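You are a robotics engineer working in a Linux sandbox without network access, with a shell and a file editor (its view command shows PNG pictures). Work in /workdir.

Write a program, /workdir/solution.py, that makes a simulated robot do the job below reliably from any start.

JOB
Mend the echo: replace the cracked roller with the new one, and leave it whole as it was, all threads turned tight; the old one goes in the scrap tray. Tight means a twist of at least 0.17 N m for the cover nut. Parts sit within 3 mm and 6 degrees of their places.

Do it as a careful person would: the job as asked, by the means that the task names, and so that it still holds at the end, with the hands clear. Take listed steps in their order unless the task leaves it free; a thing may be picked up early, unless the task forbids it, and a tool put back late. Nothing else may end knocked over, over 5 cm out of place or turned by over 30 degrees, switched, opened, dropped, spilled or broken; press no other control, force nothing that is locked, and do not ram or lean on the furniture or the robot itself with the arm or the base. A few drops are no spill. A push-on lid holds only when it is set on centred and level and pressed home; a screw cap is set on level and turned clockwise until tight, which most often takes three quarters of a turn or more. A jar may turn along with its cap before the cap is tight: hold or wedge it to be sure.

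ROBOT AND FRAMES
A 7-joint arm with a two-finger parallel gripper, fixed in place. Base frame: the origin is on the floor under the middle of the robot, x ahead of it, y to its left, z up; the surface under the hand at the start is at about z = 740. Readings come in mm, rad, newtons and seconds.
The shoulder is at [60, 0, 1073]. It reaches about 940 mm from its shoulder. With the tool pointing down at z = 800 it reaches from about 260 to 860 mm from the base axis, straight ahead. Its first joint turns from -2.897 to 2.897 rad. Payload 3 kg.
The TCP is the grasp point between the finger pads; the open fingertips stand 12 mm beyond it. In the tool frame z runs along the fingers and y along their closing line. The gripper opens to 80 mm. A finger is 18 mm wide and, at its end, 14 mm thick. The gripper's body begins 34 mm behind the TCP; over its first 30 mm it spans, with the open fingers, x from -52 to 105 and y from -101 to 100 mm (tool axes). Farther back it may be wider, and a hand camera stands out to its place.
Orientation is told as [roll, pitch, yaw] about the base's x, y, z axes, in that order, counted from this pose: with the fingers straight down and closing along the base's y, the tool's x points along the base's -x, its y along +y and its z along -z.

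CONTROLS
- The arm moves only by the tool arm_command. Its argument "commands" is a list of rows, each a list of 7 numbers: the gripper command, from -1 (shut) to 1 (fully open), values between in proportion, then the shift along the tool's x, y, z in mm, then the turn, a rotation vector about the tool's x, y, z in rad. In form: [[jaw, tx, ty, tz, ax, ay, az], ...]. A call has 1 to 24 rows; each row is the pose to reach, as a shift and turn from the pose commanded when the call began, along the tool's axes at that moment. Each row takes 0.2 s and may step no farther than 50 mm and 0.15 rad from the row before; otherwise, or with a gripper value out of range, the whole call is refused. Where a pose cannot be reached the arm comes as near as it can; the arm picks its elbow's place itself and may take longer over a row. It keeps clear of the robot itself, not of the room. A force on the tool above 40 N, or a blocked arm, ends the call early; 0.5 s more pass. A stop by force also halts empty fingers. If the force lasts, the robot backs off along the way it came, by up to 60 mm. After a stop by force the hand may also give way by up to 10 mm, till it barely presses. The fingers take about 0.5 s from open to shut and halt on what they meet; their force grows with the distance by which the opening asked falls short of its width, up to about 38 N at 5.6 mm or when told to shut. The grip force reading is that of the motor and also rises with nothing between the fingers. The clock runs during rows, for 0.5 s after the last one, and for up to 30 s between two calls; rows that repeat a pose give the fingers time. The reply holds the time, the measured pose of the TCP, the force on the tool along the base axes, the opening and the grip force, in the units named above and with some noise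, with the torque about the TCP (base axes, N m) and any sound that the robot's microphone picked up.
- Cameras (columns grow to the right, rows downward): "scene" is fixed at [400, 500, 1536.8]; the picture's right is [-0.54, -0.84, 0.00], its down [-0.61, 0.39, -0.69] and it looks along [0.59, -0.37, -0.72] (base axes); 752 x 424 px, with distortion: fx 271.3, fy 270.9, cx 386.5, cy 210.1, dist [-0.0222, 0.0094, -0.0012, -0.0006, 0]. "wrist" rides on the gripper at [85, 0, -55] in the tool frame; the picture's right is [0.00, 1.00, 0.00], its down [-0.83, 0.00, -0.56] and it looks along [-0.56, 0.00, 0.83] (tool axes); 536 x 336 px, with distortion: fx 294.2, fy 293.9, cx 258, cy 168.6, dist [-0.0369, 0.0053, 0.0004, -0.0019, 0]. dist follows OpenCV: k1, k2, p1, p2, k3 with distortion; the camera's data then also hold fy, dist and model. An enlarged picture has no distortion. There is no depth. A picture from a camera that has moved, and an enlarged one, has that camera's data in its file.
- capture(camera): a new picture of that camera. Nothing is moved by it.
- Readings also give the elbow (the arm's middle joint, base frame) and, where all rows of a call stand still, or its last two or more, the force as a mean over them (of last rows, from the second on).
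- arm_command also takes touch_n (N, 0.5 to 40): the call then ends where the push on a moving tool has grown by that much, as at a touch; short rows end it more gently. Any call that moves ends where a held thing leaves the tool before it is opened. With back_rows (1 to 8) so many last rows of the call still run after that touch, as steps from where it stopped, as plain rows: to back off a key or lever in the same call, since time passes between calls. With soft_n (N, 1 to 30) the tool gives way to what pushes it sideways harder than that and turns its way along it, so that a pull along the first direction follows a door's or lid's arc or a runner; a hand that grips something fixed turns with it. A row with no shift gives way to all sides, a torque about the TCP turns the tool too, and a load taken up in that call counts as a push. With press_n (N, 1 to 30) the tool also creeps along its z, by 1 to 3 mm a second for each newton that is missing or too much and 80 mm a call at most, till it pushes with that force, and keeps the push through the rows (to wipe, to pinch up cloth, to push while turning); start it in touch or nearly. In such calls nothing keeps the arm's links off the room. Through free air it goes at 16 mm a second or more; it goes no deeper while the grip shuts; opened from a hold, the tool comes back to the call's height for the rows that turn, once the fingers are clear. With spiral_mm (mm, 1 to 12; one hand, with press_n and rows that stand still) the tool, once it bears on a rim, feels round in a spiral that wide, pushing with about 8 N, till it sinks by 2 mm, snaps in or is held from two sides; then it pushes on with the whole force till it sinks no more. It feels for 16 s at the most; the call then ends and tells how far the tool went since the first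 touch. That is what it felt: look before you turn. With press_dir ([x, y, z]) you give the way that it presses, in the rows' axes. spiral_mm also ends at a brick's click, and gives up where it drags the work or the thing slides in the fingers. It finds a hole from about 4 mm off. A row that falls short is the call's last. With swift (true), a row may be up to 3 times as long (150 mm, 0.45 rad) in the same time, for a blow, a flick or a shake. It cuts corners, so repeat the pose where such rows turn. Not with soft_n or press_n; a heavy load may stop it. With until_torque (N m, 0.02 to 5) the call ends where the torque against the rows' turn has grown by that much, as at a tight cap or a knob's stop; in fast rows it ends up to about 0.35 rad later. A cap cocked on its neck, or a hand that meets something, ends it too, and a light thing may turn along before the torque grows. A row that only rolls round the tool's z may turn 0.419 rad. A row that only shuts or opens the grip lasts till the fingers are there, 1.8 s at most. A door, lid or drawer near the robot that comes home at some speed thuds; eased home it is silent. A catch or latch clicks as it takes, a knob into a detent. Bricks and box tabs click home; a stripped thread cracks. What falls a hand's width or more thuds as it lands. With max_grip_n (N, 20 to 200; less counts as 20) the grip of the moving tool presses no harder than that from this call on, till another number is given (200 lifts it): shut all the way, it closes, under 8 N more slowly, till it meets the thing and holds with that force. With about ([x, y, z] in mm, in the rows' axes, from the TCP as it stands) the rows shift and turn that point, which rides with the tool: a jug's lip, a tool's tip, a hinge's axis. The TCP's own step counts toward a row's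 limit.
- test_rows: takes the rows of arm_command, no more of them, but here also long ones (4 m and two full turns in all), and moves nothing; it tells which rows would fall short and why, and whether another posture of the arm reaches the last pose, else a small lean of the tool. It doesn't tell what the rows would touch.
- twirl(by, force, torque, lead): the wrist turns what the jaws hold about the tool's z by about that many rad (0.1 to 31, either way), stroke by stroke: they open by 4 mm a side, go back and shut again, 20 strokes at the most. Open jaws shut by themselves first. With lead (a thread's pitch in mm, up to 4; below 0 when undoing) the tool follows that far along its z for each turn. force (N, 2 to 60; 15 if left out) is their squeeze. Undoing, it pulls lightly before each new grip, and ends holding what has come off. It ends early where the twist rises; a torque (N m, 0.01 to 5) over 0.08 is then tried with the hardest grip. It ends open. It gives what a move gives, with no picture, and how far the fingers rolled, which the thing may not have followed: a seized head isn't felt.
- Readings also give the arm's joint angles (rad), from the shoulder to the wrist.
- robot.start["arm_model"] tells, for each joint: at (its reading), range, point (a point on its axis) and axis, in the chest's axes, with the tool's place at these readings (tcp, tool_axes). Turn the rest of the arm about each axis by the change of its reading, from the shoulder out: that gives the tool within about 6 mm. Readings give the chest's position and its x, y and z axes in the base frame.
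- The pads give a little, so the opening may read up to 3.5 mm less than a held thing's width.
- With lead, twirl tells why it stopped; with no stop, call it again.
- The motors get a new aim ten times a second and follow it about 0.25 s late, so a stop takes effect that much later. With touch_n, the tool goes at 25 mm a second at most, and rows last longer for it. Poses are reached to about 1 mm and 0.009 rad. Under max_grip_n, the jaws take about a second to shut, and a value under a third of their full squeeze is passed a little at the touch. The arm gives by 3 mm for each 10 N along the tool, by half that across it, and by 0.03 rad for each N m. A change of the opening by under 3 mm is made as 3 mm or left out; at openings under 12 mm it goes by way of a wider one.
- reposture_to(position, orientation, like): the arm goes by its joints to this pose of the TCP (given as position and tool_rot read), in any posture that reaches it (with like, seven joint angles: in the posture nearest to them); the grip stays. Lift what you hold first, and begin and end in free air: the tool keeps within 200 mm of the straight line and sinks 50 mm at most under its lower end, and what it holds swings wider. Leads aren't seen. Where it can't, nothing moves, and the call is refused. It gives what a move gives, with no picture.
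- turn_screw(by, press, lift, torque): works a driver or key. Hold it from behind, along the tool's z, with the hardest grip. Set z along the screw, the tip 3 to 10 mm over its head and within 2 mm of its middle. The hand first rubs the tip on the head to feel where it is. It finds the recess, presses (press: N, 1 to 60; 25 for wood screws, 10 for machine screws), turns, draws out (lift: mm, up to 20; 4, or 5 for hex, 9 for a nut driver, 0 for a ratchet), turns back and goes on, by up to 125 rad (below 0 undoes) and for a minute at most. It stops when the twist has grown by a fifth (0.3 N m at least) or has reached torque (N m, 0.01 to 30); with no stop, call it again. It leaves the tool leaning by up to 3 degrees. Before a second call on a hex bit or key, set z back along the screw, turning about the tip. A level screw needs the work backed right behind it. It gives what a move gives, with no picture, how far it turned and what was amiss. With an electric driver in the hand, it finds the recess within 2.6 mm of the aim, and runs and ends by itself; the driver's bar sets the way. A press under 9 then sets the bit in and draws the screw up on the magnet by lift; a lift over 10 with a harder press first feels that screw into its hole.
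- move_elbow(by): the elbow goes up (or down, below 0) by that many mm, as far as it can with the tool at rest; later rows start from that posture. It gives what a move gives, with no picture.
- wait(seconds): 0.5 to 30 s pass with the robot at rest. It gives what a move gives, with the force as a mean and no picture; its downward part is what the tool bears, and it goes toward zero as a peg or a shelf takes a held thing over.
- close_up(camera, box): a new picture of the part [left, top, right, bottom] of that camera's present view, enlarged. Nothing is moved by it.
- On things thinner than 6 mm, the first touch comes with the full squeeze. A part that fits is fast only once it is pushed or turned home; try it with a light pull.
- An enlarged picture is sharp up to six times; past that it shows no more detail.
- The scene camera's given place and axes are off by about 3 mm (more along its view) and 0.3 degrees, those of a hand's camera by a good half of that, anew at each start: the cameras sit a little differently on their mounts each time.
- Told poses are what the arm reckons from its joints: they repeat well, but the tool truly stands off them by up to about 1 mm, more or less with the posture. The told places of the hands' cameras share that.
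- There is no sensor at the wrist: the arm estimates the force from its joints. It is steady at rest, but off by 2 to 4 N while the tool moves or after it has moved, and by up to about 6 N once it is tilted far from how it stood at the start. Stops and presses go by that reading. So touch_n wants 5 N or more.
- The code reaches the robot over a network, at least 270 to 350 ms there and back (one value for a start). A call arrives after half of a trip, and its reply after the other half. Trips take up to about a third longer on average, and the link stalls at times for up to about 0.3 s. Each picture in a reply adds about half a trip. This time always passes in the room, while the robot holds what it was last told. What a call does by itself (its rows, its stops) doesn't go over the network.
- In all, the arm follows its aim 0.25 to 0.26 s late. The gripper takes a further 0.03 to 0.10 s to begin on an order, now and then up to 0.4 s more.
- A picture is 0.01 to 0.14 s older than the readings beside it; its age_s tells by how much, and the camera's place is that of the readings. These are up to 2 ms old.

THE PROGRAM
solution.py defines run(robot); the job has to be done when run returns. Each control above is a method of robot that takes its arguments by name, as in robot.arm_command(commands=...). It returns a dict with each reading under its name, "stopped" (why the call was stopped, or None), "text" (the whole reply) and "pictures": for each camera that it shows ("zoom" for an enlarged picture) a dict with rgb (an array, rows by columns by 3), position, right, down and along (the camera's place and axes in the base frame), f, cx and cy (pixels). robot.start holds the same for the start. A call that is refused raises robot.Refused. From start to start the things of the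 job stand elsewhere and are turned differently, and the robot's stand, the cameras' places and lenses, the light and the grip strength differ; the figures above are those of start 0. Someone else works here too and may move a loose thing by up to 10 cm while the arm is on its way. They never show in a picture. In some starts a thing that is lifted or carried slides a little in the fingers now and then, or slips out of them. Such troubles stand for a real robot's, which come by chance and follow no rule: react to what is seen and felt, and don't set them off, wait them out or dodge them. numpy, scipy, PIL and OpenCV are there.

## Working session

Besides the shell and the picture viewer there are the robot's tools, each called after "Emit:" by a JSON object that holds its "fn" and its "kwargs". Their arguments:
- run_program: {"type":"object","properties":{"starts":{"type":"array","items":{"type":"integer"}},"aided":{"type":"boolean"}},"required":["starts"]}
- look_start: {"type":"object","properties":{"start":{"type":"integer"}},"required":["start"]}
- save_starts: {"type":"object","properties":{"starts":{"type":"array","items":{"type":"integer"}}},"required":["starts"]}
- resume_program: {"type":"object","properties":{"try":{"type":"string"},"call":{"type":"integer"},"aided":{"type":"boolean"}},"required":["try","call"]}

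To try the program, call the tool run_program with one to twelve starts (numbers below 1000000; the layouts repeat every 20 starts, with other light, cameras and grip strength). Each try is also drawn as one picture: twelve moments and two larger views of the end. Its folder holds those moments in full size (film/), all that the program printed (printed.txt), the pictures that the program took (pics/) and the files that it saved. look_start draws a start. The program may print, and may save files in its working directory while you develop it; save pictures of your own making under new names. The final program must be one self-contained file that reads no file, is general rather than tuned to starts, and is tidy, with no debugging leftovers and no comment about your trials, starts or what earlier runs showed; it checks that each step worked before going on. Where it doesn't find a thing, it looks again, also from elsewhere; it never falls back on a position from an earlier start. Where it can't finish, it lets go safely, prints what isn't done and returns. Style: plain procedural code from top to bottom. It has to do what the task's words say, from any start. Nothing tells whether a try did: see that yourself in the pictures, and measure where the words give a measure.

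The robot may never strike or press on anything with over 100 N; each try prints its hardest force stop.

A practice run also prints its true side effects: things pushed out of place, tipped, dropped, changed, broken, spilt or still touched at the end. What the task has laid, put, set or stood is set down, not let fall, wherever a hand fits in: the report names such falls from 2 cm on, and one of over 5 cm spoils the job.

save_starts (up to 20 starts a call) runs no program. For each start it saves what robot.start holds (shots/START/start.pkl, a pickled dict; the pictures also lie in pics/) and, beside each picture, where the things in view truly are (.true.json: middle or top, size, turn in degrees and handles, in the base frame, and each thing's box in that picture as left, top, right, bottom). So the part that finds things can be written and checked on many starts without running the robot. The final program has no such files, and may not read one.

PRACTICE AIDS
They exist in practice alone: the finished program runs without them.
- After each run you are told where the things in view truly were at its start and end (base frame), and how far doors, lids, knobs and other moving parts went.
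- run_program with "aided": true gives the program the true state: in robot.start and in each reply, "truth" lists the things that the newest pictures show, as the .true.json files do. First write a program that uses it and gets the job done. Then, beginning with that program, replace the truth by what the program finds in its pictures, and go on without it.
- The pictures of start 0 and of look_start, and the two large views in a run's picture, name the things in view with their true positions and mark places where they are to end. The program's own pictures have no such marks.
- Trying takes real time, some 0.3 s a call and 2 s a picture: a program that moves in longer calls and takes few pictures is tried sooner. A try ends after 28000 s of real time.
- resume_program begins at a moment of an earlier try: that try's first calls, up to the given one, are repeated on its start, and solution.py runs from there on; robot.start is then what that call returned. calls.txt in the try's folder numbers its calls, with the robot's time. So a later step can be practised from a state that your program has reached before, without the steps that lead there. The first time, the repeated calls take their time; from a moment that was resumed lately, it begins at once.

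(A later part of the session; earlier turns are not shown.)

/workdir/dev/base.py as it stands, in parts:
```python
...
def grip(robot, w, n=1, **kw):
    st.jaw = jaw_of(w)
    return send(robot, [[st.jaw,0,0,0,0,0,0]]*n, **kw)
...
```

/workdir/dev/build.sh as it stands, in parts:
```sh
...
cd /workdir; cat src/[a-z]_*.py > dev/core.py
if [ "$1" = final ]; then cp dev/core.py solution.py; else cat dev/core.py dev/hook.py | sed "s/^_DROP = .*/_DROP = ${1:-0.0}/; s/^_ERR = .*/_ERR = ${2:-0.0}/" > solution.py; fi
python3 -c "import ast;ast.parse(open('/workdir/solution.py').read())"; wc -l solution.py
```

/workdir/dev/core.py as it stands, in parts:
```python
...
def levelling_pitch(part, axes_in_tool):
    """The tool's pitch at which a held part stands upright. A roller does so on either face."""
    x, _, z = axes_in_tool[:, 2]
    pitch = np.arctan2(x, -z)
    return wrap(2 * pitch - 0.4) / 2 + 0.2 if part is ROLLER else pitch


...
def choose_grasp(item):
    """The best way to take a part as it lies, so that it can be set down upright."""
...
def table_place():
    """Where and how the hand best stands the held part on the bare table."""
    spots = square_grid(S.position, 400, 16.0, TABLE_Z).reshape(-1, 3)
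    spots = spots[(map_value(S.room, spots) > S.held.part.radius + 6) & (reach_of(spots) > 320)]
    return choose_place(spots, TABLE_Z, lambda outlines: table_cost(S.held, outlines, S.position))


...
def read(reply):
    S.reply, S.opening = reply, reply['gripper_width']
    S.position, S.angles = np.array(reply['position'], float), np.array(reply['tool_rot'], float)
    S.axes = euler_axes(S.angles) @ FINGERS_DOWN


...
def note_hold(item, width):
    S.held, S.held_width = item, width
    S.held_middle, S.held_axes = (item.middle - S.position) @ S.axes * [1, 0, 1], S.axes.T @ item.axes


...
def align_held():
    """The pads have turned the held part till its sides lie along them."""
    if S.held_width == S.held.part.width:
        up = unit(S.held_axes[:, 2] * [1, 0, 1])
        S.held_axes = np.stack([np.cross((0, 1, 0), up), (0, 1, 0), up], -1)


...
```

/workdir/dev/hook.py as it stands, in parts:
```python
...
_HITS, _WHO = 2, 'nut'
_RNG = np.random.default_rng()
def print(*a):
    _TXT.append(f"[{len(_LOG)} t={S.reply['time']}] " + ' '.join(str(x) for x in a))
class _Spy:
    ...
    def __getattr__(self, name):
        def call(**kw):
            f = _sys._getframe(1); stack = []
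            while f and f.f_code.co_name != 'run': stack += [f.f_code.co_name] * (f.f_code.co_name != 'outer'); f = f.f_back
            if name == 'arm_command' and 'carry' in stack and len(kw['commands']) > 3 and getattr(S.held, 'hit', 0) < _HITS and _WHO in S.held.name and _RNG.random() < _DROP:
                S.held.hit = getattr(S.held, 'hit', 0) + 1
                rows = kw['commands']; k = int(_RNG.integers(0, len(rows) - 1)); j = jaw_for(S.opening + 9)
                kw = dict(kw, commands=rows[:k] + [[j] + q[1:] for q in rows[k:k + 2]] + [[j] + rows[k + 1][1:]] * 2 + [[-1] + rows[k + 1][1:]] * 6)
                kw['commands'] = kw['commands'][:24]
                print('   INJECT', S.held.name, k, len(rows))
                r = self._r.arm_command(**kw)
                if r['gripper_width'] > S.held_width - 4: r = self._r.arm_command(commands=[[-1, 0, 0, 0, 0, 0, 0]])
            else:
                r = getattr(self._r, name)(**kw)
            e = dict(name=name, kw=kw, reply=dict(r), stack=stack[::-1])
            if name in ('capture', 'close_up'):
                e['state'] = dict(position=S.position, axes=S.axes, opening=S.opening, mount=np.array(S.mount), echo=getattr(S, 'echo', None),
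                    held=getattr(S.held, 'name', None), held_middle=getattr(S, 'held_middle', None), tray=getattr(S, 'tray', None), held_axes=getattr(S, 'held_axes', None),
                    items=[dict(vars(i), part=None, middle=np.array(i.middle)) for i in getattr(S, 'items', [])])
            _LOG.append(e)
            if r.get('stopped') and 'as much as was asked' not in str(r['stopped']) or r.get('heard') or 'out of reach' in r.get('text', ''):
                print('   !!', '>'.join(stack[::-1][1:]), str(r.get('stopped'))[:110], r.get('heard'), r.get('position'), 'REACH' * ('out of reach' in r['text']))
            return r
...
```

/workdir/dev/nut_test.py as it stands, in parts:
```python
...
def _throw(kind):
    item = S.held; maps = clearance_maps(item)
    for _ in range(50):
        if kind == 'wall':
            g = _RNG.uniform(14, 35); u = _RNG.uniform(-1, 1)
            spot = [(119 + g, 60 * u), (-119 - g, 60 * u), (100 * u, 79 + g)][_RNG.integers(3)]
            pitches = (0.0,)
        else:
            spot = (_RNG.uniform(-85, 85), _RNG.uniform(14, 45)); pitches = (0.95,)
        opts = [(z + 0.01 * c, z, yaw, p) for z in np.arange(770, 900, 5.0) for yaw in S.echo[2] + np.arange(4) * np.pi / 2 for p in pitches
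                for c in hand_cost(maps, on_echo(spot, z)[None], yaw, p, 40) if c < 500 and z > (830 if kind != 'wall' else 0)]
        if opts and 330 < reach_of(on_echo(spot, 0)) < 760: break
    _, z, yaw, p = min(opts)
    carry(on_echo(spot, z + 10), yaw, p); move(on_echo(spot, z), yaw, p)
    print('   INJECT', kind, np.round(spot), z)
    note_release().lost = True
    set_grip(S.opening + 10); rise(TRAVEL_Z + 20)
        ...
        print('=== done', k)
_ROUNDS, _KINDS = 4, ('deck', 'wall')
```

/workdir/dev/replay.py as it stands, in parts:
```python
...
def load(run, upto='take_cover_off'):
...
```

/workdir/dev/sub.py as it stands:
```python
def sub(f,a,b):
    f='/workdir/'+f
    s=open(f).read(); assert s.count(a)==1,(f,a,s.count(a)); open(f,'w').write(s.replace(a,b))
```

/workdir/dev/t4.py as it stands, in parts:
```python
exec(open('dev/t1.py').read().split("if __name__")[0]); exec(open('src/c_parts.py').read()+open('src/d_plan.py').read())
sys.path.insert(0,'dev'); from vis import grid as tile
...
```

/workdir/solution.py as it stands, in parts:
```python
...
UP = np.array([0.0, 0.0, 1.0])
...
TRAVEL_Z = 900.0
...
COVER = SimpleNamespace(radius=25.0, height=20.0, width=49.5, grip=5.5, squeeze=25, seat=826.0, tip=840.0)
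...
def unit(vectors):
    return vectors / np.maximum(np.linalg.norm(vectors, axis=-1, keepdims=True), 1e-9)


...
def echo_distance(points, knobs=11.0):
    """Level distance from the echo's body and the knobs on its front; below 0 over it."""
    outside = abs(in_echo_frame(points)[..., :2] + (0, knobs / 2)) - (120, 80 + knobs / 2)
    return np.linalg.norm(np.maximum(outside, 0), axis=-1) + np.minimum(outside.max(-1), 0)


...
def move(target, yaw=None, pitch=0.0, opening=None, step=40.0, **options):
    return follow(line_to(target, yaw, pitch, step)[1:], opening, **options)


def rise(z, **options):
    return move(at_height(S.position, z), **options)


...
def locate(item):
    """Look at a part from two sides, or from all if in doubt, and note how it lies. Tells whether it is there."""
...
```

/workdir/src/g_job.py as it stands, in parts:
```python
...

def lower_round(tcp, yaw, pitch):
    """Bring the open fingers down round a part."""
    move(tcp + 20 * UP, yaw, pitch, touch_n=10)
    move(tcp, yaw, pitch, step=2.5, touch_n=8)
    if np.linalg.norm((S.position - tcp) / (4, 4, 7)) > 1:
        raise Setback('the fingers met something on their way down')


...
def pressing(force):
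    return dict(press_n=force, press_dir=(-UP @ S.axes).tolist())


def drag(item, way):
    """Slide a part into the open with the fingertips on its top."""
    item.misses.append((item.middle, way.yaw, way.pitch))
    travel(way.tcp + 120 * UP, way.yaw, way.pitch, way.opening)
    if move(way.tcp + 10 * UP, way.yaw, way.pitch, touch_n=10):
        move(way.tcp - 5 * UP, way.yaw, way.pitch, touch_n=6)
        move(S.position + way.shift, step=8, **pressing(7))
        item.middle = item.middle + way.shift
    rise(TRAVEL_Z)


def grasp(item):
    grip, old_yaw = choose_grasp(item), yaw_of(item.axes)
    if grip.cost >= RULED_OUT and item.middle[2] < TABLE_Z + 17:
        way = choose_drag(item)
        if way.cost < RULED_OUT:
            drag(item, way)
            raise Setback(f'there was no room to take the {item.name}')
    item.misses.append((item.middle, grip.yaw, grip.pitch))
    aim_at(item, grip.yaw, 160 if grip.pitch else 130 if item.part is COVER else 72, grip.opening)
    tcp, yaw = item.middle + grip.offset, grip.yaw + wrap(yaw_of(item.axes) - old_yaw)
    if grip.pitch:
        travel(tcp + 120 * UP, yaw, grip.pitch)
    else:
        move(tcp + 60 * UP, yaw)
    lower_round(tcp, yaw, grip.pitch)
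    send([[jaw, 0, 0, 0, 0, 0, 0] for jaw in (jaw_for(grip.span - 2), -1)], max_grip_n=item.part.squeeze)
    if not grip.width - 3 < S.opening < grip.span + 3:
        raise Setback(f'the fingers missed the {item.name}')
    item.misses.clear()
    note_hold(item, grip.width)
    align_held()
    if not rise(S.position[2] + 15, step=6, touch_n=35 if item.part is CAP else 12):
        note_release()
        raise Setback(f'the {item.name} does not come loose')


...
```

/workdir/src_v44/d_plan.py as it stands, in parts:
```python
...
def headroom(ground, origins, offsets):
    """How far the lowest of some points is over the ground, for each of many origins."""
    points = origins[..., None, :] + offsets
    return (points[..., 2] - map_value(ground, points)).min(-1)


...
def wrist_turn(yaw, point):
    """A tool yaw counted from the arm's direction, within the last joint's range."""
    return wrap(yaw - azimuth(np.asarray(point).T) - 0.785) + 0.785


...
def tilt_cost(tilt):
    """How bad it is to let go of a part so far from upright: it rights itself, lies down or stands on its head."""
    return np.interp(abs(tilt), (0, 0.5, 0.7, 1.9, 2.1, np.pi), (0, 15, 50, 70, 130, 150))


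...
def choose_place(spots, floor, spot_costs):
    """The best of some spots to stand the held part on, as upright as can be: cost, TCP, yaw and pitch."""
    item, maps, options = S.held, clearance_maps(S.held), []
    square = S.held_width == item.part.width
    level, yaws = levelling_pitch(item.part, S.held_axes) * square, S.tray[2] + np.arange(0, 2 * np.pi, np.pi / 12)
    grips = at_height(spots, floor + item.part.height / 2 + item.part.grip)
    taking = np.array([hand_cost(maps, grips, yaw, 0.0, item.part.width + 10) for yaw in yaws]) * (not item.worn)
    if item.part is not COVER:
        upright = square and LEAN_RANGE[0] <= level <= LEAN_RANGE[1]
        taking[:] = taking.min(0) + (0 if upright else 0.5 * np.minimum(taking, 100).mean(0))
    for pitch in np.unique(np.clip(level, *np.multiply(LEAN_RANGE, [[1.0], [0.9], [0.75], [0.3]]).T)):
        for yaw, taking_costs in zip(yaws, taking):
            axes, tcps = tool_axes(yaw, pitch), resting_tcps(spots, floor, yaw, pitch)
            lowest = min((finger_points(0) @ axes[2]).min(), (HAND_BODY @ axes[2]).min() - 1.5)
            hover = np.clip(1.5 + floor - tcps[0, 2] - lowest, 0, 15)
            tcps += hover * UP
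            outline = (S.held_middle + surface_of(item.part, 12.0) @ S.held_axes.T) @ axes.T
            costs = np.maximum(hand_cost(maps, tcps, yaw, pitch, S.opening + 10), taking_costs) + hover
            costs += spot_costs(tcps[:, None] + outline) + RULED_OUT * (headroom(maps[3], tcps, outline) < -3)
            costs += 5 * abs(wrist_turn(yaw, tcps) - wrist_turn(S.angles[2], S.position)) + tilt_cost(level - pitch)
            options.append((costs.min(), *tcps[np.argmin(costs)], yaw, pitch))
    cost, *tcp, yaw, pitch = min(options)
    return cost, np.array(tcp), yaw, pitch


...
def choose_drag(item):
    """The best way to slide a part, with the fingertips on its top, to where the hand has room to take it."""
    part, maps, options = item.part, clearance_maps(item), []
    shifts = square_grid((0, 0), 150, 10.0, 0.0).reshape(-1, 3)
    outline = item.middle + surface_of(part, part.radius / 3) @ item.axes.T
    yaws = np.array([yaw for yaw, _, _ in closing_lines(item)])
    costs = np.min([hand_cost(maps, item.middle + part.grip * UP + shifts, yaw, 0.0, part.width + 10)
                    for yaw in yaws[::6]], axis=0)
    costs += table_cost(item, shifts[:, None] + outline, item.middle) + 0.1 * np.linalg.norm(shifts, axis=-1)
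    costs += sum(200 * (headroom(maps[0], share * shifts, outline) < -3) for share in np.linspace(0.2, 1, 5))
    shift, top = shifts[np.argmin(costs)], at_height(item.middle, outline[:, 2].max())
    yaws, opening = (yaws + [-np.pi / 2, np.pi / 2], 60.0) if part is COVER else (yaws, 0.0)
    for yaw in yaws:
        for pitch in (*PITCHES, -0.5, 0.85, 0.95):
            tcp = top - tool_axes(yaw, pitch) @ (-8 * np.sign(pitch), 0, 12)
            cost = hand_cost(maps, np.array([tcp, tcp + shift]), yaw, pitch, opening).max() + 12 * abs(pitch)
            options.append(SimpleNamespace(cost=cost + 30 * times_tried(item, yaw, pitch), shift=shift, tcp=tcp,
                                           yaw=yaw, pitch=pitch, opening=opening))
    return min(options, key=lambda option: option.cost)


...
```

```bash
cd /workdir && python3 - <<'EOF'
import pickle, numpy as np
np.set_printoptions(precision=1, suppress=True, linewidth=200)
for r, rng in (('30', range(211, 320)), ('21', range(178, 345))):
    L = pickle.load(open(f'runs/045_start{r}/log.pkl', 'rb'))['log']
    for i in rng:
        e = L[i]
        if 'lower_round' in e['stack']:
            rep = e['reply']
            print(r, i, np.array(rep['position']), np.array(rep['tool_rot']), rep['gripper_width'], rep['wrist_force'], rep['moment'], str(rep['stopped'])[:40])
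        if e['name'] == 'close_up' and 'aim_at' in e['stack']: print('   aim pic', i)
EOF
```

```text
   aim pic 214
30 216 [629.8 127.2 836.5] [0.  0.2 2.5] 33.8 [-0.4, 0.9, -0.1] [-0.26, -0.04, 0.17] None
30 217 [629.9 128.3 825.6] [-0.   0.2  2.5] 33.8 [-0.5, -0.7, 1.2] [-0.09, -0.16, 0.12] stopped in row 7: the force on the tool 
   aim pic 233
30 235 [630.2 127.5 835.6] [ 0.   0.  -0.6] 33.5 [-1.1, 1.5, 1.3] [-0.29, 0.01, 0.09] None
30 236 [630.6 127.8 824.1] [ 0.   0.  -0.6] 33.5 [-1.8, 1.6, -1.0] [-0.36, -0.21, 0.05] stopped in row 8: the force on the tool 
   aim pic 252
30 254 [630.8 128.5 836.6] [ 0.  -0.2 -0.7] 33.5 [-0.8, 1.6, 0.5] [-0.25, -0.07, -0.02] None
30 255 [630.4 128.2 825.5] [ 0.  -0.2 -0.7] 33.5 [-1.3, 2.7, 1.7] [-0.44, 0.01, 0.01] stopped in row 6: the force on the tool 
   aim pic 272
30 274 [630.3 127.3 838.9] [-0.   0.5  2.5] 34.6 [-0.7, -0.7, 2.5] [0.09, 0.04, 0.26] None
30 275 [630.1 127.6 826.5] [0.  0.4 2.5] 34.2 [1.8, -0.9, 1.0] [-0.05, 0.2, 0.1] stopped in row 9: the force on the tool 
   aim pic 292
30 294 [630.3 127.3 835.3] [ 0.  -0.  -0.7] 33.8 [-2.4, 1.2, -0.5] [-0.2, -0.21, 0.09] None
30 295 [630.3 127.5 824. ] [ 0.  -0.  -0.7] 33.8 [-0.1, 1.1, 1.7] [-0.07, 0.05, 0.03] stopped in row 6: the force on the tool 
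   aim pic 313
30 315 [630.3 126.  836.3] [-0.  -0.2 -0.7] 33.8 [-3.4, 0.9, -0.6] [-0.32, -0.37, 0.24] None
30 316 [630.  126.9 825.4] [-0.  -0.2 -0.7] 33.8 [-0.8, 0.3, 2.0] [-0.3, -0.03, 0.18] stopped in row 8: the force on the tool 
   aim pic 180
21 182 [594.  334.1 837.6] [-0.   0.2  0.3] 37.6 [-2.3, 1.2, 1.2] [-0.08, -0.26, 0.21] None
21 183 [593.9 334.4 830.6] [0.  0.2 0.3] 37.6 [-2.9, 0.7, 1.8] [-0.05, -0.28, 0.1] stopped in row 6: the force on the tool 
   aim pic 199
21 201 [594.2 332.2 835.6] [0.  0.  0.3] 37.0 [-3.6, 1.5, 3.0] [-0.03, -0.37, 0.23] None
21 202 [594.8 332.6 829.2] [-0.   0.   0.3] 37.0 [-2.0, 1.8, 2.0] [-0.18, -0.17, 0.08] stopped in row 7: the force on the tool 
   aim pic 218
21 221 [594.6 332.7 840.1] [0.  0.6 0.4] 37.0 [-2.9, -1.2, 1.1] [0.13, -0.18, 0.12] None
21 222 [594.2 332.7 832.3] [0.  0.6 0.4] 37.0 [-1.8, 0.3, 1.9] [0.03, -0.04, 0.15] stopped in row 7: the force on the tool 
   aim pic 239
21 241 [597.8 334.3 836.1] [ 0.  -0.2 -2.8] 37.0 [-2.4, 0.9, 3.1] [-0.02, -0.32, 0.25] None
21 242 [598.3 334.8 830.6] [ 0.  -0.2 -2.8] 37.0 [-2.9, 1.9, 0.5] [-0.05, -0.4, 0.2] stopped in row 6: the force on the tool 
   aim pic 259
21 261 [599.  334.8 835.4] [ 0.  -0.  -2.9] 37.0 [-2.2, 0.9, 2.6] [0.04, -0.31, 0.25] None
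21 262 [598.9 335.  829.4] [ 0.   0.  -2.9] 37.0 [-3.8, 2.0, 3.5] [-0.18, -0.34, 0.11] stopped in row 6: the force on the tool 
   aim pic 278
21 280 [594.1 333.  835.7] [0.  0.2 0.3] 37.0 [-2.9, 1.6, 1.8] [-0.2, -0.29, 0.3] None
21 281 [594.3 333.2 830.9] [0.  0.2 0.3] 37.0 [-2.9, 0.7, 3.7] [-0.09, -0.3, 0.29] stopped in row 4: the force on the tool 
   aim pic 298
21 300 [597.8 336.3 840.9] [ 0.  -0.4 -2.6] 37.6 [-1.6, -0.2, 2.6] [-0.01, -0.18, 0.1] None
21 301 [598.1 335.7 827.8] [ 0.  -0.4 -2.6] 37.6 [-2.3, -0.2, 1.2] [0.13, -0.26, 0.12] stopped in row 8: the force on the tool 
   aim pic 318
21 320 [591.6 328.2 836.7] [0.  0.2 0.5] 24.4 [-1.1, 1.9, 3.8] [-0.15, -0.12, 0.29] None
21 321 [592.  329.1 829.2] [-0.   0.2  0.5] 24.4 [-0.8, 0.9, 2.8] [-0.02, -0.34, 0.23] stopped in row 6: the force on the tool 
   aim pic 337
21 339 [589.  326.8 836.1] [ 0.  -0.   0.4] 27.7 [-1.7, 1.5, 2.1] [-0.02, -0.29, 0.26] None
21 340 [588.9 326.7 829.1] [-0.  -0.   0.4] 27.7 [-1.9, 2.5, 1.3] [-0.09, -0.31, 0.18] stopped in row 6: the force on the tool 
```

```bash
cd /workdir && cat dev/pics.py | head -20; python3 dev/pics.py /tmp/o1.png 045_start30:209,210,214,233 045_start25:310,346 2>&1 | tail -3
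```

```text
import pickle,sys,numpy as np,cv2
# usage: out.png RUN:idx[,idx] ...   (first pictures at or after idx)
out=[]
for a in sys.argv[2:]:
    run,idx=a.split(':'); d=pickle.load(open(f'/workdir/runs/{run}/log.pkl','rb'))['log']
    for i in map(int,idx.split(',')):
        while d[i]['name'] not in('capture','close_up') or d[i]['kw'].get('camera')=='scene': i+=1
        im=list(d[i]['reply']['pictures'].values())[0]['rgb'][...,::-1].copy(); im=cv2.resize(im,(536,336))
        cv2.putText(im,f'{run} {i}',(4,14),0,0.5,(0,255,255),1); out.append(im)
while len(out)%3: out.append(out[0]*0)
cv2.imwrite(sys.argv[1],np.vstack([np.hstack(out[i:i+3]) for i in range(0,len(out),3)]))
```

View /tmp/o1.png

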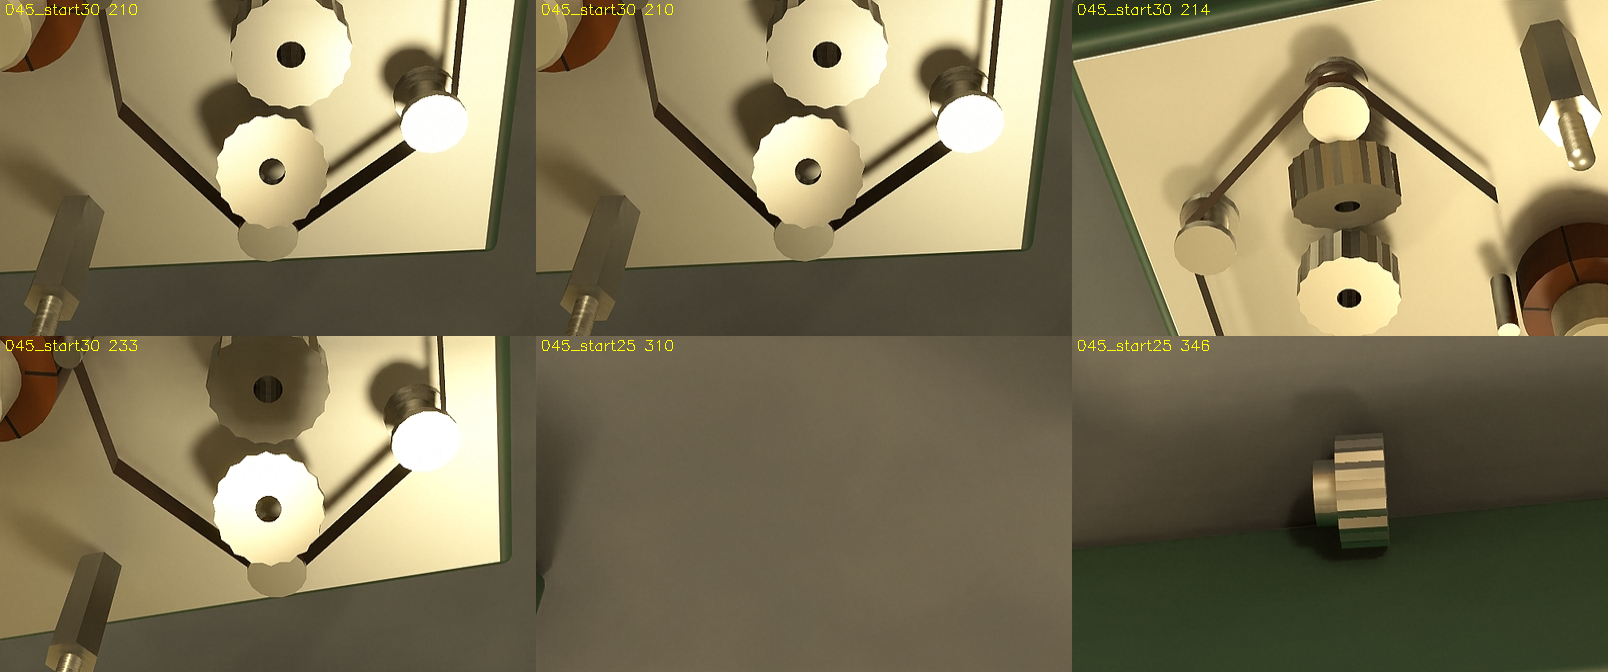

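```bash
cd /workdir && for r in 22 26 29 33 24; do echo == $r; grep "Trying\|INJECT\|===\|choose_\|take_cover_off DONE\|is_hemmed_in True\|out of sight\|Not done" runs/045_start$r/log.txt | grep -v '!!' | uniq -f2 | cut -c1-130 | head -42; done
```

```text
== 22
[124 t=285.2] === throw 0
[128 t=306.0]   choose_grasp cover nut 9.5 [0.  0.  8.5] 0.44 0.0 23 23.0
[138 t=340.2]    INJECT deck [-66.  15.] 840.0
[140 t=343.1] === throw 1
[146 t=351.7]   choose_grasp cover nut 9.4 [0.  0.  8.5] 0.45 0.0 23 23.0
[156 t=387.2]    INJECT deck [-85.  13.] 845.0
[281 t=1111.4]   choose_grasp cover nut 77.4 [0. 0. 3.] 0.36 0.2 23 23.0
[287 t=1138.1] Trying again: the fingers met something on their way down
[300 t=1169.4]   choose_grasp cover nut 78.2 [0. 0. 3.] 0.39 0.0 23 23.0
[306 t=1192.1] Trying again: the fingers met something on their way down
[319 t=1224.0]   choose_grasp cover nut 88.2 [0.  0.  4.5] 0.37 0.6 23 23.0
[326 t=1252.0] Trying again: the fingers met something on their way down
[339 t=1282.3]   choose_grasp cover nut 91.4 [0.  0.  4.5] 0.37 0.75 23 23.0
[346 t=1300.0] Trying again: the fingers met something on their way down
[359 t=1330.6]   choose_grasp cover nut 98.0 [0. 0. 3.] 1.94 0.0 15 15.0
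[365 t=1345.1] Trying again: the fingers met something on their way down
[378 t=1376.1]   choose_grasp cover nut 100.2 [0. 0. 3.] 1.93 0.2 15 15.0
[384 t=1393.5] Trying again: the fingers met something on their way down
[397 t=1425.0]   choose_grasp cover nut 102.2 [0. 0. 9.] 0.36 -0.2 23 23.0
[403 t=1440.3] Trying again: the fingers met something on their way down
[416 t=1471.1]   choose_grasp cover nut 107.5 [0. 0. 3.] 0.35 0.2 23 23.0
[422 t=1486.4] Trying again: the fingers met something on their way down
[435 t=1517.0]   choose_grasp cover nut 108.3 [0.  0.  4.5] -1.21 0.45 15 15.0
[441 t=1543.2] Trying again: the fingers met something on their way down
[454 t=1575.2]   choose_grasp cover nut 108.4 [0. 0. 3.] 0.36 0.0 23 23.0
[460 t=1588.0] Trying again: the fingers met something on their way down
[473 t=1619.4]   choose_grasp cover nut 109.2 [0. 0. 3.] 1.52 0.0 23 15.0
[481 t=1638.2]   choose_place cover nut 20.7 [503.44 445.44 755.11] 1.59 -0.0
[490 t=1656.9]   choose_grasp cover nut 46.4 [0.  0.  4.5] 0.0 0.6 23 23.0
[499 t=1691.2]   choose_place cover nut 43.9 [503.68 443.59 758.06] 1.33 -0.45
[510 t=1715.7]   choose_grasp cover nut 0.1 [0.  0.  8.5] 0.41 0.0 23 23.0
[824 t=3211.7]   choose_grasp cover nut 138.2 [2.92 3.42 7.5 ] 0.48 0.75 23 23.0
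[833 t=3253.5]   choose_place cover nut 41.0 [495.44 444.82 758.11] 1.32 -0.45
[844 t=3277.8]   choose_grasp cover nut 0.2 [0.  0.  8.5] 0.39 0.0 23 23.0
[919 t=3444.8] === done
== 26
[120 t=279.9] === throw 0
[124 t=301.2]   choose_grasp cover nut 9.9 [0.  0.  8.5] 0.79 0.0 23 23.0
[134 t=336.5]    INJECT deck [-71.  41.] 835.0
[136 t=339.4] === throw 1
[143 t=349.6]   choose_grasp cover nut 10.2 [0.  0.  8.5] 0.5 0.0 23 23.0
[153 t=385.8]    INJECT deck [-57.  29.] 835.0
[174 t=472.6]   choose_grasp cover nut 35.5 [0.66 4.45 8.5 ] 0.66 0.0 23 23.0
[180 t=500.9] Trying again: the fingers met something on their way down
[194 t=531.3]   choose_grasp cover nut 65.5 [0.65 4.45 8.5 ] 0.66 0.0 23 23.0
[200 t=558.5] Trying again: the fingers met something on their way down
[213 t=587.8]   choose_grasp cover nut 78.5 [ 0.07  4.5  11.5 ] 0.79 0.45 23 23.0
[219 t=618.6] Trying again: the fingers met something on their way down
[232 t=650.6]   choose_grasp cover nut 86.1 [-1.1   4.36  8.5 ] 1.05 0.0 23 23.0
[238 t=678.4] Trying again: the fingers met something on their way down
[258 t=736.4]   choose_grasp cover nut 89.8 [0.  0.  8.5] 0.79 0.2 23 23.0
[264 t=782.0] Trying again: the fingers met something on their way down
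[283 t=841.9]   choose_grasp cover nut 95.5 [0.65 4.45 8.5 ] 0.66 0.0 23 23.0
[289 t=884.8] Trying again: the fingers met something on their way down
[308 t=945.0]   choose_grasp cover nut 98.7 [ 0.07  4.5  11.5 ] 0.79 0.6 23 23.0
[317 t=996.0]   choose_place cover nut 13.0 [286.38 348.97 758.9 ] 1.1 0.6
[328 t=1018.9]   choose_grasp cover nut 0.3 [0.  0.  8.5] 0.44 0.0 23 23.0
[509 t=1786.6]   choose_grasp cover nut 101.3 [0.  0.  7.5] 1.92 0.0 23 23.0
[512 t=1807.2] Trying again: the cover nut is not where it was
[525 t=1837.0]   choose_grasp cover nut 104.8 [0.  0.  7.5] 2.23 0.0 25 23.0
[533 t=1868.6] Trying again: the fingers missed the cover nut
[979 t=4042.5] A cover nut is out of sight; it may lie under the cover.
[984 t=4075.2]   choose_grasp head cover 1.6 [0.  0.  5.5] -0.66 0.0 50 49.5
[991 t=4097.4]   choose_place head cover 24.8 [437.75 157.92 756.1 ] -1.44 0.0
[1135 t=4847.9]   choose_grasp cover nut 121.5 [0. 0. 3.] -0.61 0.0 18 15.0
[1143 t=4885.1] Trying again: the cover nut does not come loose
[1162 t=4942.9]   choose_grasp cover nut 119.7 [0.  0.  7.5] -0.58 0.0 18 15.0
[1170 t=4979.6] Trying again: the cover nut slipped out of the fingers
[1200 t=5087.8]   choose_grasp cover nut 121.9 [0. 0. 3.] -0.61 0.2 18 15.0
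[1208 t=5125.6] Trying again: the cover nut does not come loose
[1227 t=5182.5]   choose_grasp cover nut 122.7 [0. 0. 3.] -0.6 0.0 18 15.0
[1235 t=5220.8] Trying again: the cover nut does not come loose
[1255 t=5281.2]   choose_grasp cover nut 123.0 [0. 0. 3.] -0.59 0.0 18 15.0
[1263 t=5320.0] Trying again: the cover nut does not come loose
[1571 t=6967.4] Not done: the cover nut was not found. Not in place: cover nut, cover nut, head cover, roller cap, cracked roller,
== 29
[124 t=274.7] === throw 0
[128 t=295.1]   choose_grasp cover nut 9.4 [0.  0.  8.5] 0.44 0.0 23 23.0
[138 t=328.3]    INJECT deck [67. 42.] 835.0
[140 t=331.1] === throw 1
[146 t=340.0]   choose_grasp cover nut 9.4 [0.  0.  8.5] 0.34 0.0 23 23.0
[156 t=360.8]    INJECT deck [-88.  24.] 835.0
[178 t=446.7]   choose_grasp cover nut 132.6 [0. 0. 3.] 1.18 0.2 26 15.0
[186 t=486.7]   choose_place cover nut 24.8 [751.35 274.05 755.38] 1.25 -0.0
[195 t=507.8]   choose_grasp cover nut 71.9 [0. 0. 3.] 2.83 0.0 23 23.0
[204 t=542.5]   choose_place cover nut 64.1 [753.25 260.45 765.52] 2.57 0.95
[216 t=570.8]   choose_grasp cover nut 0.1 [0.  0.  8.5] 0.36 0.0 23 23.0
[388 t=1301.1]   choose_grasp cover nut 127.3 [-2.97 -3.38  7.5 ] 0.75 0.0 23 23.0
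[395 t=1339.3] Trying again: the fingers missed the cover nut
[414 t=1394.9]   choose_grasp cover nut 157.3 [-2.95 -3.4   7.5 ] 0.75 0.0 23 23.0
[421 t=1434.1] Trying again: the fingers missed the cover nut
[440 t=1489.3]   choose_grasp cover nut 167.3 [-3.05 -3.31  3.  ] 0.72 -0.2 23 23.0
[447 t=1532.8] Trying again: the fingers missed the cover nut
[466 t=1589.8]   choose_grasp cover nut 187.3 [-2.87 -3.47  7.5 ] 0.78 0.0 23 23.0
[473 t=1630.9] Trying again: the fingers missed the cover nut
[492 t=1688.7]   choose_grasp cover nut 197.3 [-3.04 -3.32  3.  ] 0.73 -0.2 23 23.0
[499 t=1735.6] Trying again: the fingers missed the cover nut
[518 t=1793.3]   choose_grasp cover nut 217.3 [-3.01 -3.34  7.5 ] 0.74 0.0 23 23.0
[525 t=1834.6] Trying again: the fingers missed the cover nut
[544 t=1891.8]   choose_grasp cover nut 227.3 [-3.03 -3.33  3.  ] 0.73 -0.2 23 23.0
[551 t=1934.7] Trying again: the fingers missed the cover nut
[825 t=3213.4]   choose_grasp head cover 2.6 [0.  0.  5.5] 2.15 0.0 50 49.5
[832 t=3237.6]   choose_place head cover 30.5 [364.04 365.69 755.8 ] 0.22 0.01
[841 t=3255.7]   take_cover_off DONE
[845 t=3271.2]   choose_grasp head cover 0.5 [0.  0.  5.5] 0.21 0.0 50 49.5
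[879 t=3351.6]   choose_grasp cover nut 9.4 [0.  0.  8.5] 0.44 0.0 23 23.0
[957 t=3536.0]   choose_grasp cover nut 251.6 [-3.   -3.36  9.  ] 0.74 0.0 23 23.0
[964 t=3571.9] Trying again: the fingers missed the cover nut
[1244 t=4893.7]   choose_place cover nut 12.2 [319.98 271.29 756.61] 1.6 -0.01
[1454 t=5983.5] A cover nut is out of sight; it may lie under the cover.
[1459 t=6015.1]   choose_grasp head cover 15.4 [0.  0.  8.5] 2.65 0.0 50 49.5
[1467 t=6041.8]   choose_place head cover 34.7 [719.89 274.03 758.72] 1.75 0.08
[1554 t=6448.1]   choose_grasp cover nut 205.1 [0. 0. 3.] 1.9 0.0 27 15.0
[1562 t=6479.6]   choose_place cover nut 24.1 [379.78 399.6  753.5 ] 2.04 0.0
[1571 t=6498.1]   take_cover_off DONE
[1575 t=6513.7]   choose_grasp head cover 3.5 [0.  0.  5.5] 1.75 0.0 50 49.5
[1600 t=6576.8]   choose_grasp cover nut 0.6 [0.  0.  8.5] 0.05 0.0 23 23.0
[1674 t=6733.0]   choose_grasp cover nut 21.2 [0. 0. 3.] 1.18 0.0 23 23.0
== 33
[59 t=139.7] Trying again: the cover nut slipped out of the fingers
[135 t=356.6] === throw 0
[139 t=375.8]   choose_grasp cover nut 27.4 [0.  0.  7.5] 0.54 0.75 24 23.0
[150 t=402.1]    INJECT deck [-72.  39.] 835.0
[152 t=404.7] === throw 1
[158 t=413.7]   choose_grasp cover nut 9.4 [0.  0.  8.5] 0.43 0.0 23 23.0
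[168 t=446.8]    INJECT deck [-85.  18.] 835.0
[189 t=530.9]   choose_grasp cover nut 85.5 [3.89 2.26 8.5 ] 0.12 0.0 23 23.0
[477 t=1948.0]   choose_grasp cover nut 163.1 [-1.27 -4.32  7.5 ] 1.19 0.6 27 15.0
[480 t=1981.7] Trying again: the cover nut is not where it was
[498 t=2038.7]   choose_grasp cover nut 193.1 [-1.12 -4.36  7.5 ] 1.23 0.6 27 15.0
[505 t=2087.1] Trying again: the fingers missed the cover nut
[524 t=2145.0]   choose_grasp cover nut 223.1 [-1.12 -4.36  7.5 ] 1.23 0.6 27 15.0
[532 t=2193.3] Trying again: the fingers missed the cover nut
[551 t=2252.2]   choose_grasp cover nut 207.1 [-1.11 -4.36  4.5 ] 1.23 0.32 27 15.0
[559 t=2299.2] Trying again: the fingers missed the cover nut
[579 t=2358.8]   choose_grasp cover nut 228.8 [ 0.7  -4.45  9.  ] 1.63 0.6 27 15.0
[587 t=2407.8] Trying again: the fingers missed the cover nut
[606 t=2467.1]   choose_grasp cover nut 53.2 [0. 0. 9.] 0.79 -0.42 23 23.0
[613 t=2511.7] Trying again: the fingers missed the cover nut
[730 t=3095.2]   choose_grasp cover nut 221.6 [1.85 4.1  3.  ] 0.73 0.45 26 15.0
[736 t=3134.3] Trying again: the fingers met something on their way down
[749 t=3161.7]   choose_grasp cover nut 51.5 [0. 0. 3.] 0.75 0.0 24 23.0
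[757 t=3188.7]   choose_place cover nut 45.1 [505.64 462.39 755.96] 1.49 -0.38
[768 t=3214.0]   choose_grasp cover nut 0.4 [0.  0.  8.5] 0.37 0.0 23 23.0
[841 t=3382.9] === done
== 24
[126 t=289.1] === throw 0
[130 t=297.1]   choose_grasp cover nut 9.4 [0.  0.  8.5] 0.44 0.0 23 23.0
[140 t=330.8]    INJECT deck [-84.  34.] 835.0
[142 t=333.5] === throw 1
[148 t=342.3]   choose_grasp cover nut 9.5 [0.  0.  8.5] 0.33 0.0 23 23.0
[158 t=362.7]    INJECT deck [-73.  41.] 835.0
[185 t=477.5]   choose_grasp cover nut 66.3 [0. 0. 6.] 0.72 0.2 24 23.0
[191 t=522.7] Trying again: the fingers met something on their way down
[204 t=550.8]   choose_grasp cover nut 81.2 [0. 0. 6.] 0.7 0.2 24 23.0
[210 t=581.3] Trying again: the fingers met something on their way down
[231 t=641.4]   choose_grasp cover nut 77.0 [2.34 3.85 7.5 ] 0.74 0.45 24 23.0
[239 t=689.7] Trying again: the fingers met something on their way down
[264 t=753.2]   choose_grasp cover nut 95.4 [0. 0. 3.] 0.74 0.0 24 23.0
[273 t=801.1]   choose_place cover nut 22.0 [545.07 270.64 756.46] 0.91 0.71
[284 t=823.9]   choose_grasp cover nut 2.7 [0.  0.  8.5] -1.41 0.0 23 23.0
[369 t=1048.0]   choose_grasp cover nut 207.6 [3.71 2.55 4.5 ] 0.39 0.2 27 15.0
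[377 t=1083.8]   choose_place cover nut 25.7 [563.19 370.59 755.72] 0.52 0.0
[386 t=1100.8]   choose_grasp cover nut 0.0 [0.  0.  8.5] 0.41 0.0 23 23.0
[570 t=1553.9]   choose_grasp head cover 7.5 [0. 0. 7.] 2.37 0.0 50 49.5
[578 t=1581.2]   choose_place head cover 27.5 [523.88 311.33 757.71] 3.18 -0.07
[588 t=1602.7]   take_cover_off DONE
[592 t=1620.2]   choose_grasp head cover 49.2 [38.69 28.4   5.6 ] 3.19 0.0 50 49.5
[618 t=1687.7]   choose_grasp cover nut 9.4 [0.  0.  8.5] 0.44 0.0 23 23.0
[690 t=1853.0]   choose_grasp cover nut 10.1 [0.  0.  8.5] 0.46 0.0 24 23.0
[763 t=2019.1] === done
```

```bash
cd /workdir && python3 - <<'EOF'
import pickle, numpy as np
np.set_printoptions(precision=1, suppress=True, linewidth=200)
L = pickle.load(open(f'runs/045_start25/log.pkl', 'rb'))['log']
n=0
for i, e in enumerate(L):
    rep = e['reply']
    if 'drag' in e['stack'] and n < 26:
        n+=1
        print(i, e['stack'][-3:], np.array(rep['position']), np.array(rep['tool_rot']), rep['gripper_width'], rep['wrist_force'], str(rep['stopped'])[:40])
print()
for i, e in enumerate(L):
    rep = e['reply']
    if 'wrist_force' in rep and np.linalg.norm(rep['wrist_force']) > 6.5 and 'stroke' not in e['stack'] and i > 250:
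        print(i, e['stack'][-5:], np.array(rep['position']), np.array(rep['tool_rot']), rep['wrist_force'], str(rep['stopped'])[:40])
EOF
cat dev/replay.py | head -40
```

```text
290 ['move', 'follow', 'send'] [495.7 444.  966.5] [ 0.   0.  -0.9] 79.8 [-0.1, 0.5, 0.1] None
291 ['move', 'follow', 'send'] [506.3 418.  966.9] [-0.   0.5  0.7] 0.0 [0.8, -1.5, 0.4] None
292 ['move', 'follow', 'send'] [516.4 392.8 966.4] [0.  1.  2.3] 0.0 [-0.8, -0.3, 0.1] None
293 ['move', 'follow', 'send'] [516.4 391.2 897.4] [-0.   0.9  2.3] 0.0 [-2.7, -2.2, 0.5] None
294 ['move', 'follow', 'send'] [516.9 391.5 786.2] [0.  0.9 2.3] 0.0 [-1.0, -2.0, 0.7] None
295 ['move', 'follow', 'send'] [517.1 391.4 783.7] [0.  0.9 2.3] 0.0 [-0.9, -2.2, 0.3] stopped in row 1: the force on the tool 
296 ['move', 'follow', 'send'] [556.8 501.3 779.2] [0.  0.9 2.3] 0.0 [-2.5, -5.1, 5.5] None
297 ['move', 'follow', 'send'] [555.2 502.4 898.2] [0.  0.9 2.3] 0.0 [-1.1, -1.4, -1.5] None
347 ['move', 'follow', 'send'] [489.2 423.7 966.5] [ 0.   0.  -0.9] 80.0 [1.1, 0.7, 0.3] None
348 ['move', 'follow', 'send'] [502.9 407.8 966.6] [0.  0.5 0.7] 0.0 [0.7, -1.1, -0.3] None
349 ['move', 'follow', 'send'] [516.7 391.4 966.6] [-0.   1.   2.3] 0.0 [-1.6, -1.3, 0.2] None
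350 ['move', 'follow', 'send'] [516.7 392.2 896.3] [-0.   1.   2.3] 0.0 [-1.4, -1.2, 1.4] None
351 ['move', 'follow', 'send'] [516.5 391.6 786.4] [-0.   1.   2.3] 0.0 [-2.0, -1.3, 1.2] None
352 ['move', 'follow', 'send'] [517.1 391.7 777.2] [-0.   0.9  2.3] 0.0 [-2.0, -1.8, 0.9] stopped in row 1: the force on the tool 
353 ['move', 'follow', 'send'] [556.1 501.  758.2] [0.  0.9 2.3] 0.0 [-1.9, -5.4, 4.5] None
354 ['move', 'follow', 'send'] [554.9 502.8 899.4] [0.  0.9 2.3] 0.0 [-2.3, -1.0, -0.5] None
402 ['move', 'follow', 'send'] [490.6 435.2 966.2] [ 0.  -0.  -0.9] 79.8 [0.0, -1.1, -0.4] None
403 ['move', 'follow', 'send'] [507.3 415.  966.2] [0.  0.5 0.7] 0.0 [0.3, -1.8, 0.2] None
404 ['move', 'follow', 'send'] [522.8 396.3 966.2] [0.  0.9 2.3] 0.0 [-0.8, -1.1, -0.6] None
405 ['move', 'follow', 'send'] [522.8 396.6 897.8] [0.  1.  2.3] 0.0 [-1.8, -1.8, 0.1] None
406 ['move', 'follow', 'send'] [523.4 395.7 786.3] [0.  1.  2.3] 0.0 [-0.6, -1.8, 1.9] None
407 ['move', 'follow', 'send'] [522.8 396.5 777.4] [0.  1.  2.3] 0.0 [-1.4, -0.6, 2.3] stopped in row 1: the force on the tool 
408 ['move', 'follow', 'send'] [553.1 504.8 755.8] [0.  0.9 2.3] 0.0 [-0.3, -5.3, 6.0] None
409 ['move', 'follow', 'send'] [550.5 506.6 899.1] [0.  0.9 2.3] 0.0 [-1.7, -0.9, 0.2] None
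453 ['move', 'follow', 'send'] [498.1 428.  967.1] [-0.   0.  -0.9] 80.0 [0.8, 0.1, -0.8] None
454 ['move', 'follow', 'send'] [510.8 412.1 966.4] [0.  0.5 0.8] 0.0 [1.2, -0.2, -0.1] None

296 ['grasp', 'drag', 'move', 'follow', 'send'] [556.8 501.3 779.2] [0.  0.9 2.3] [-2.5, -5.1, 5.5] None
353 ['grasp', 'drag', 'move', 'follow', 'send'] [556.1 501.  758.2] [0.  0.9 2.3] [-1.9, -5.4, 4.5] None
408 ['grasp', 'drag', 'move', 'follow', 'send'] [553.1 504.8 755.8] [0.  0.9 2.3] [-0.3, -5.3, 6.0] None
459 ['grasp', 'drag', 'move', 'follow', 'send'] [552.5 496.  754.4] [0.  0.9 2.4] [-3.9, -6.8, 8.6] None
511 ['grasp', 'drag', 'move', 'follow', 'send'] [558.  502.9 755.6] [0.  0.9 2.3] [-2.6, -4.1, 5.0] None
552 ['grasp', 'drag', 'move', 'follow', 'send'] [558.6 503.4 755.1] [0.  0.9 2.3] [-3.2, -5.6, 6.8] None
604 ['grasp', 'drag', 'move', 'follow', 'send'] [553.5 499.3 755.2] [0.  0.9 2.3] [-4.0, -6.0, 6.3] None
657 ['grasp', 'drag', 'move', 'follow', 'send'] [553.3 499.7 755.2] [0.  0.9 2.3] [-2.3, -7.4, 6.7] None
708 ['grasp', 'drag', 'move', 'follow', 'send'] [555.3 500.4 754.7] [0.  0.9 2.1] [-2.9, -6.5, 8.1] None
749 ['grasp', 'drag', 'move', 'follow', 'send'] [556.1 500.8 755.2] [0.  0.9 2.2] [-2.4, -7.3, 7.7] None
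784 ['grasp', 'drag', 'move', 'follow', 'send'] [554.3 499.9 754.8] [0.  0.9 2.4] [-3.0, -6.1, 7.9] None
835 ['grasp', 'drag', 'move', 'follow', 'send'] [557.2 503.7 755.5] [0.  0.9 2.4] [-2.7, -5.2, 4.6] None
887 ['grasp', 'drag', 'move', 'follow', 'send'] [561.7 505.  755. ] [0.  0.9 2.4] [-2.7, -4.6, 5.9] None
938 ['grasp', 'drag', 'move', 'follow', 'send'] [557.2 500.7 755.5] [0.  0.9 2.3] [-1.1, -5.5, 5.3] None
import pickle,sys,numpy as np,importlib.util
def load(run, upto='take_cover_off'):
    spec=importlib.util.spec_from_file_location('core','/workdir/dev/core.py'); m=importlib.util.module_from_spec(spec); spec.loader.exec_module(m)
    D=pickle.load(open(f'/workdir/runs/{run}/log.pkl','rb')); log=D['log']
    class R:
        start=D['start']; Refused=type('Refused',(Exception,),{}); k=0
        def __getattr__(s,name):
            def call(**kw):
                while log[R.k]['name']!=name: R.k+=1
                R.k+=1; return log[R.k-1]['reply']
            return call
    class Stop(BaseException): pass
    def stop(*a): raise Stop
    m.take_cover_off=stop; m.mind_elbow=lambda:None
    try: m.run(R())
    except Stop: pass
    return m,log
```

```bash
cd /workdir && cat > dev/t39.py <<'EOF'
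import sys; sys.path.insert(0,'dev')
from replay import *
m, log = load('045_start21')
S = m.S
st = [e['state'] for e in log[:374] if 'state' in e][-1]
for it, d in zip(S.items, st['items']):
    it.middle, it.axes, it.lost = d['middle'], d['axes'], d['lost']
nut = S.items[0]
g = m.choose_grasp(nut); print(g)
m.read(log[380]['reply']); print(S.position, S.angles)
nut.middle = nut.middle + 15*m.UP
m.note_hold(nut, g.width); m.align_held()
print('level', m.levelling_pitch(m.NUT, S.held_axes), S.held_middle)
print(m.table_place())
tc = m.tilt_cost
m.tilt_cost = lambda t: 5*tc(t)
print(m.table_place())
m.tilt_cost = lambda t: 2*tc(t)
print(m.table_place())
import cv2
cv2.imwrite('/tmp/o1.png', np.hstack([np.clip((S.strangers-740)*1.5,0,255)[450:1000,550:1000][::-1], np.clip(cv2.resize(S.room,(1001,1001))*3,0,255)[450:1000,550:1000][::-1]]).astype(np.uint8))
EOF
python3 dev/t39.py
```

```text
namespace(cost=np.float64(63.997036742405264), offset=array([0., 0., 3.]), yaw=np.float64(5.5051998260320625), pitch=0.0, span=np.float64(23.000000000000004), width=np.float64(23.0), opening=np.float64(33.0))
[512.5 538.1 769.2] [ 0.     0.004 -0.803]
level 1.5678445096102114 [-0.38187048 -0.          2.54431794]
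(np.float64(79.3920584427915), array([496.80214543, 521.92555625, 755.54635689]), np.float64(5.759586531581287), np.float64(0.285))
(np.float64(227.29014931387437), array([510.90005265, 537.17626997, 765.52038121]), np.float64(3.665191429188092), np.float64(0.95))
(np.float64(120.42178176851336), array([510.90005265, 537.17626997, 765.52038121]), np.float64(3.665191429188092), np.float64(0.95))
```

```bash
cd /workdir && python3 - <<'EOF'
exec(open('dev/sub.py').read())
sub('src/d_plan.py', '''            costs += 5 * abs(wrist_turn(yaw, tcps) - wrist_turn(S.angles[2], S.position)) + tilt_cost(level - pitch)
''', '''            costs += 5 * abs(wrist_turn(yaw, tcps) - wrist_turn(S.angles[2], S.position)) + 2 * tilt_cost(level - pitch)
''')
sub('src/d_plan.py', '''    costs += sum(200 * (headroom(maps[0], share * shifts, outline) < -3) for share in np.linspace(0.2, 1, 5))
''', '''    costs += sum(200 * (headroom(maps[0], share * shifts, outline) < -3) for share in np.linspace(0.2, 1, 5))
    if part is not COVER:
        costs -= 15 * echo_distance(item.middle + 10 * unit(shifts))
''')
sub('src/g_job.py', '''def lower_round(tcp, yaw, pitch):
    """Bring the open fingers down round a part."""
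    move(tcp + 20 * UP, yaw, pitch, touch_n=10)
    move(tcp, yaw, pitch, step=2.5, touch_n=8)
    if np.linalg.norm((S.position - tcp) / (4, 4, 7)) > 1:
''', '''def lower_round(tcp, yaw, pitch, slack=7.0):
    """Bring the open fingers down round a part; they may stop so much higher."""
    move(tcp + 20 * UP, yaw, pitch, touch_n=10)
    move(tcp, yaw, pitch, step=2.5, touch_n=8)
    if np.linalg.norm((S.position - tcp) / (4, 4, slack)) > 1:
''')
sub('src/g_job.py', "    lower_round(tcp, yaw, grip.pitch)\n", "    lower_round(tcp, yaw, grip.pitch, 7 + max(0, item.part.grip - grip.offset[2]))\n")
sub('src/g_job.py', '''        move(S.position + way.shift, step=8, **pressing(7))
        item.middle = item.middle + way.shift
    rise(TRAVEL_Z)
''', '''        move(S.position + way.shift, step=8, **pressing(7))
    rise(TRAVEL_Z)
    start, item.middle = item.middle, item.middle + way.shift
    if not locate(item):
        item.middle = start
''')
s = open('dev/hook.py').read()
if '_MAXCALLS' not in s:
    s = s.replace("_RNG = np.random.default_rng()\n", "_RNG = np.random.default_rng()\n_MAXCALLS = 100000\n")
    s = s.replace("            f = _sys._getframe(1); stack = []\n", "            if len(_LOG) > _MAXCALLS: raise RuntimeError('too many calls')\n            f = _sys._getframe(1); stack = []\n")
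    open('dev/hook.py', 'w').write(s)
s = open('dev/nut_test.py').read()
open('dev/nut_test3.py', 'w').write(s.replace("_ROUNDS, _KINDS = 4, ('deck', 'wall')", "_ROUNDS, _KINDS, _MAXCALLS = 3, ('wall', 'deck'), 330").replace("g = _RNG.uniform(14, 35)", "g = _RNG.uniform(14, 24)").replace("79 + g)][_RNG.integers(3)]\n            pitches = (0.0,)", "79 + g)][_RNG.integers(3)]\n            pitches = (0.0,)"))
EOF
awk 'length>120{print FILENAME": "FNR}' src/*.py; dev/build.sh && cat dev/nut_test3.py >> solution.py
```

```text
1632 solution.py
```

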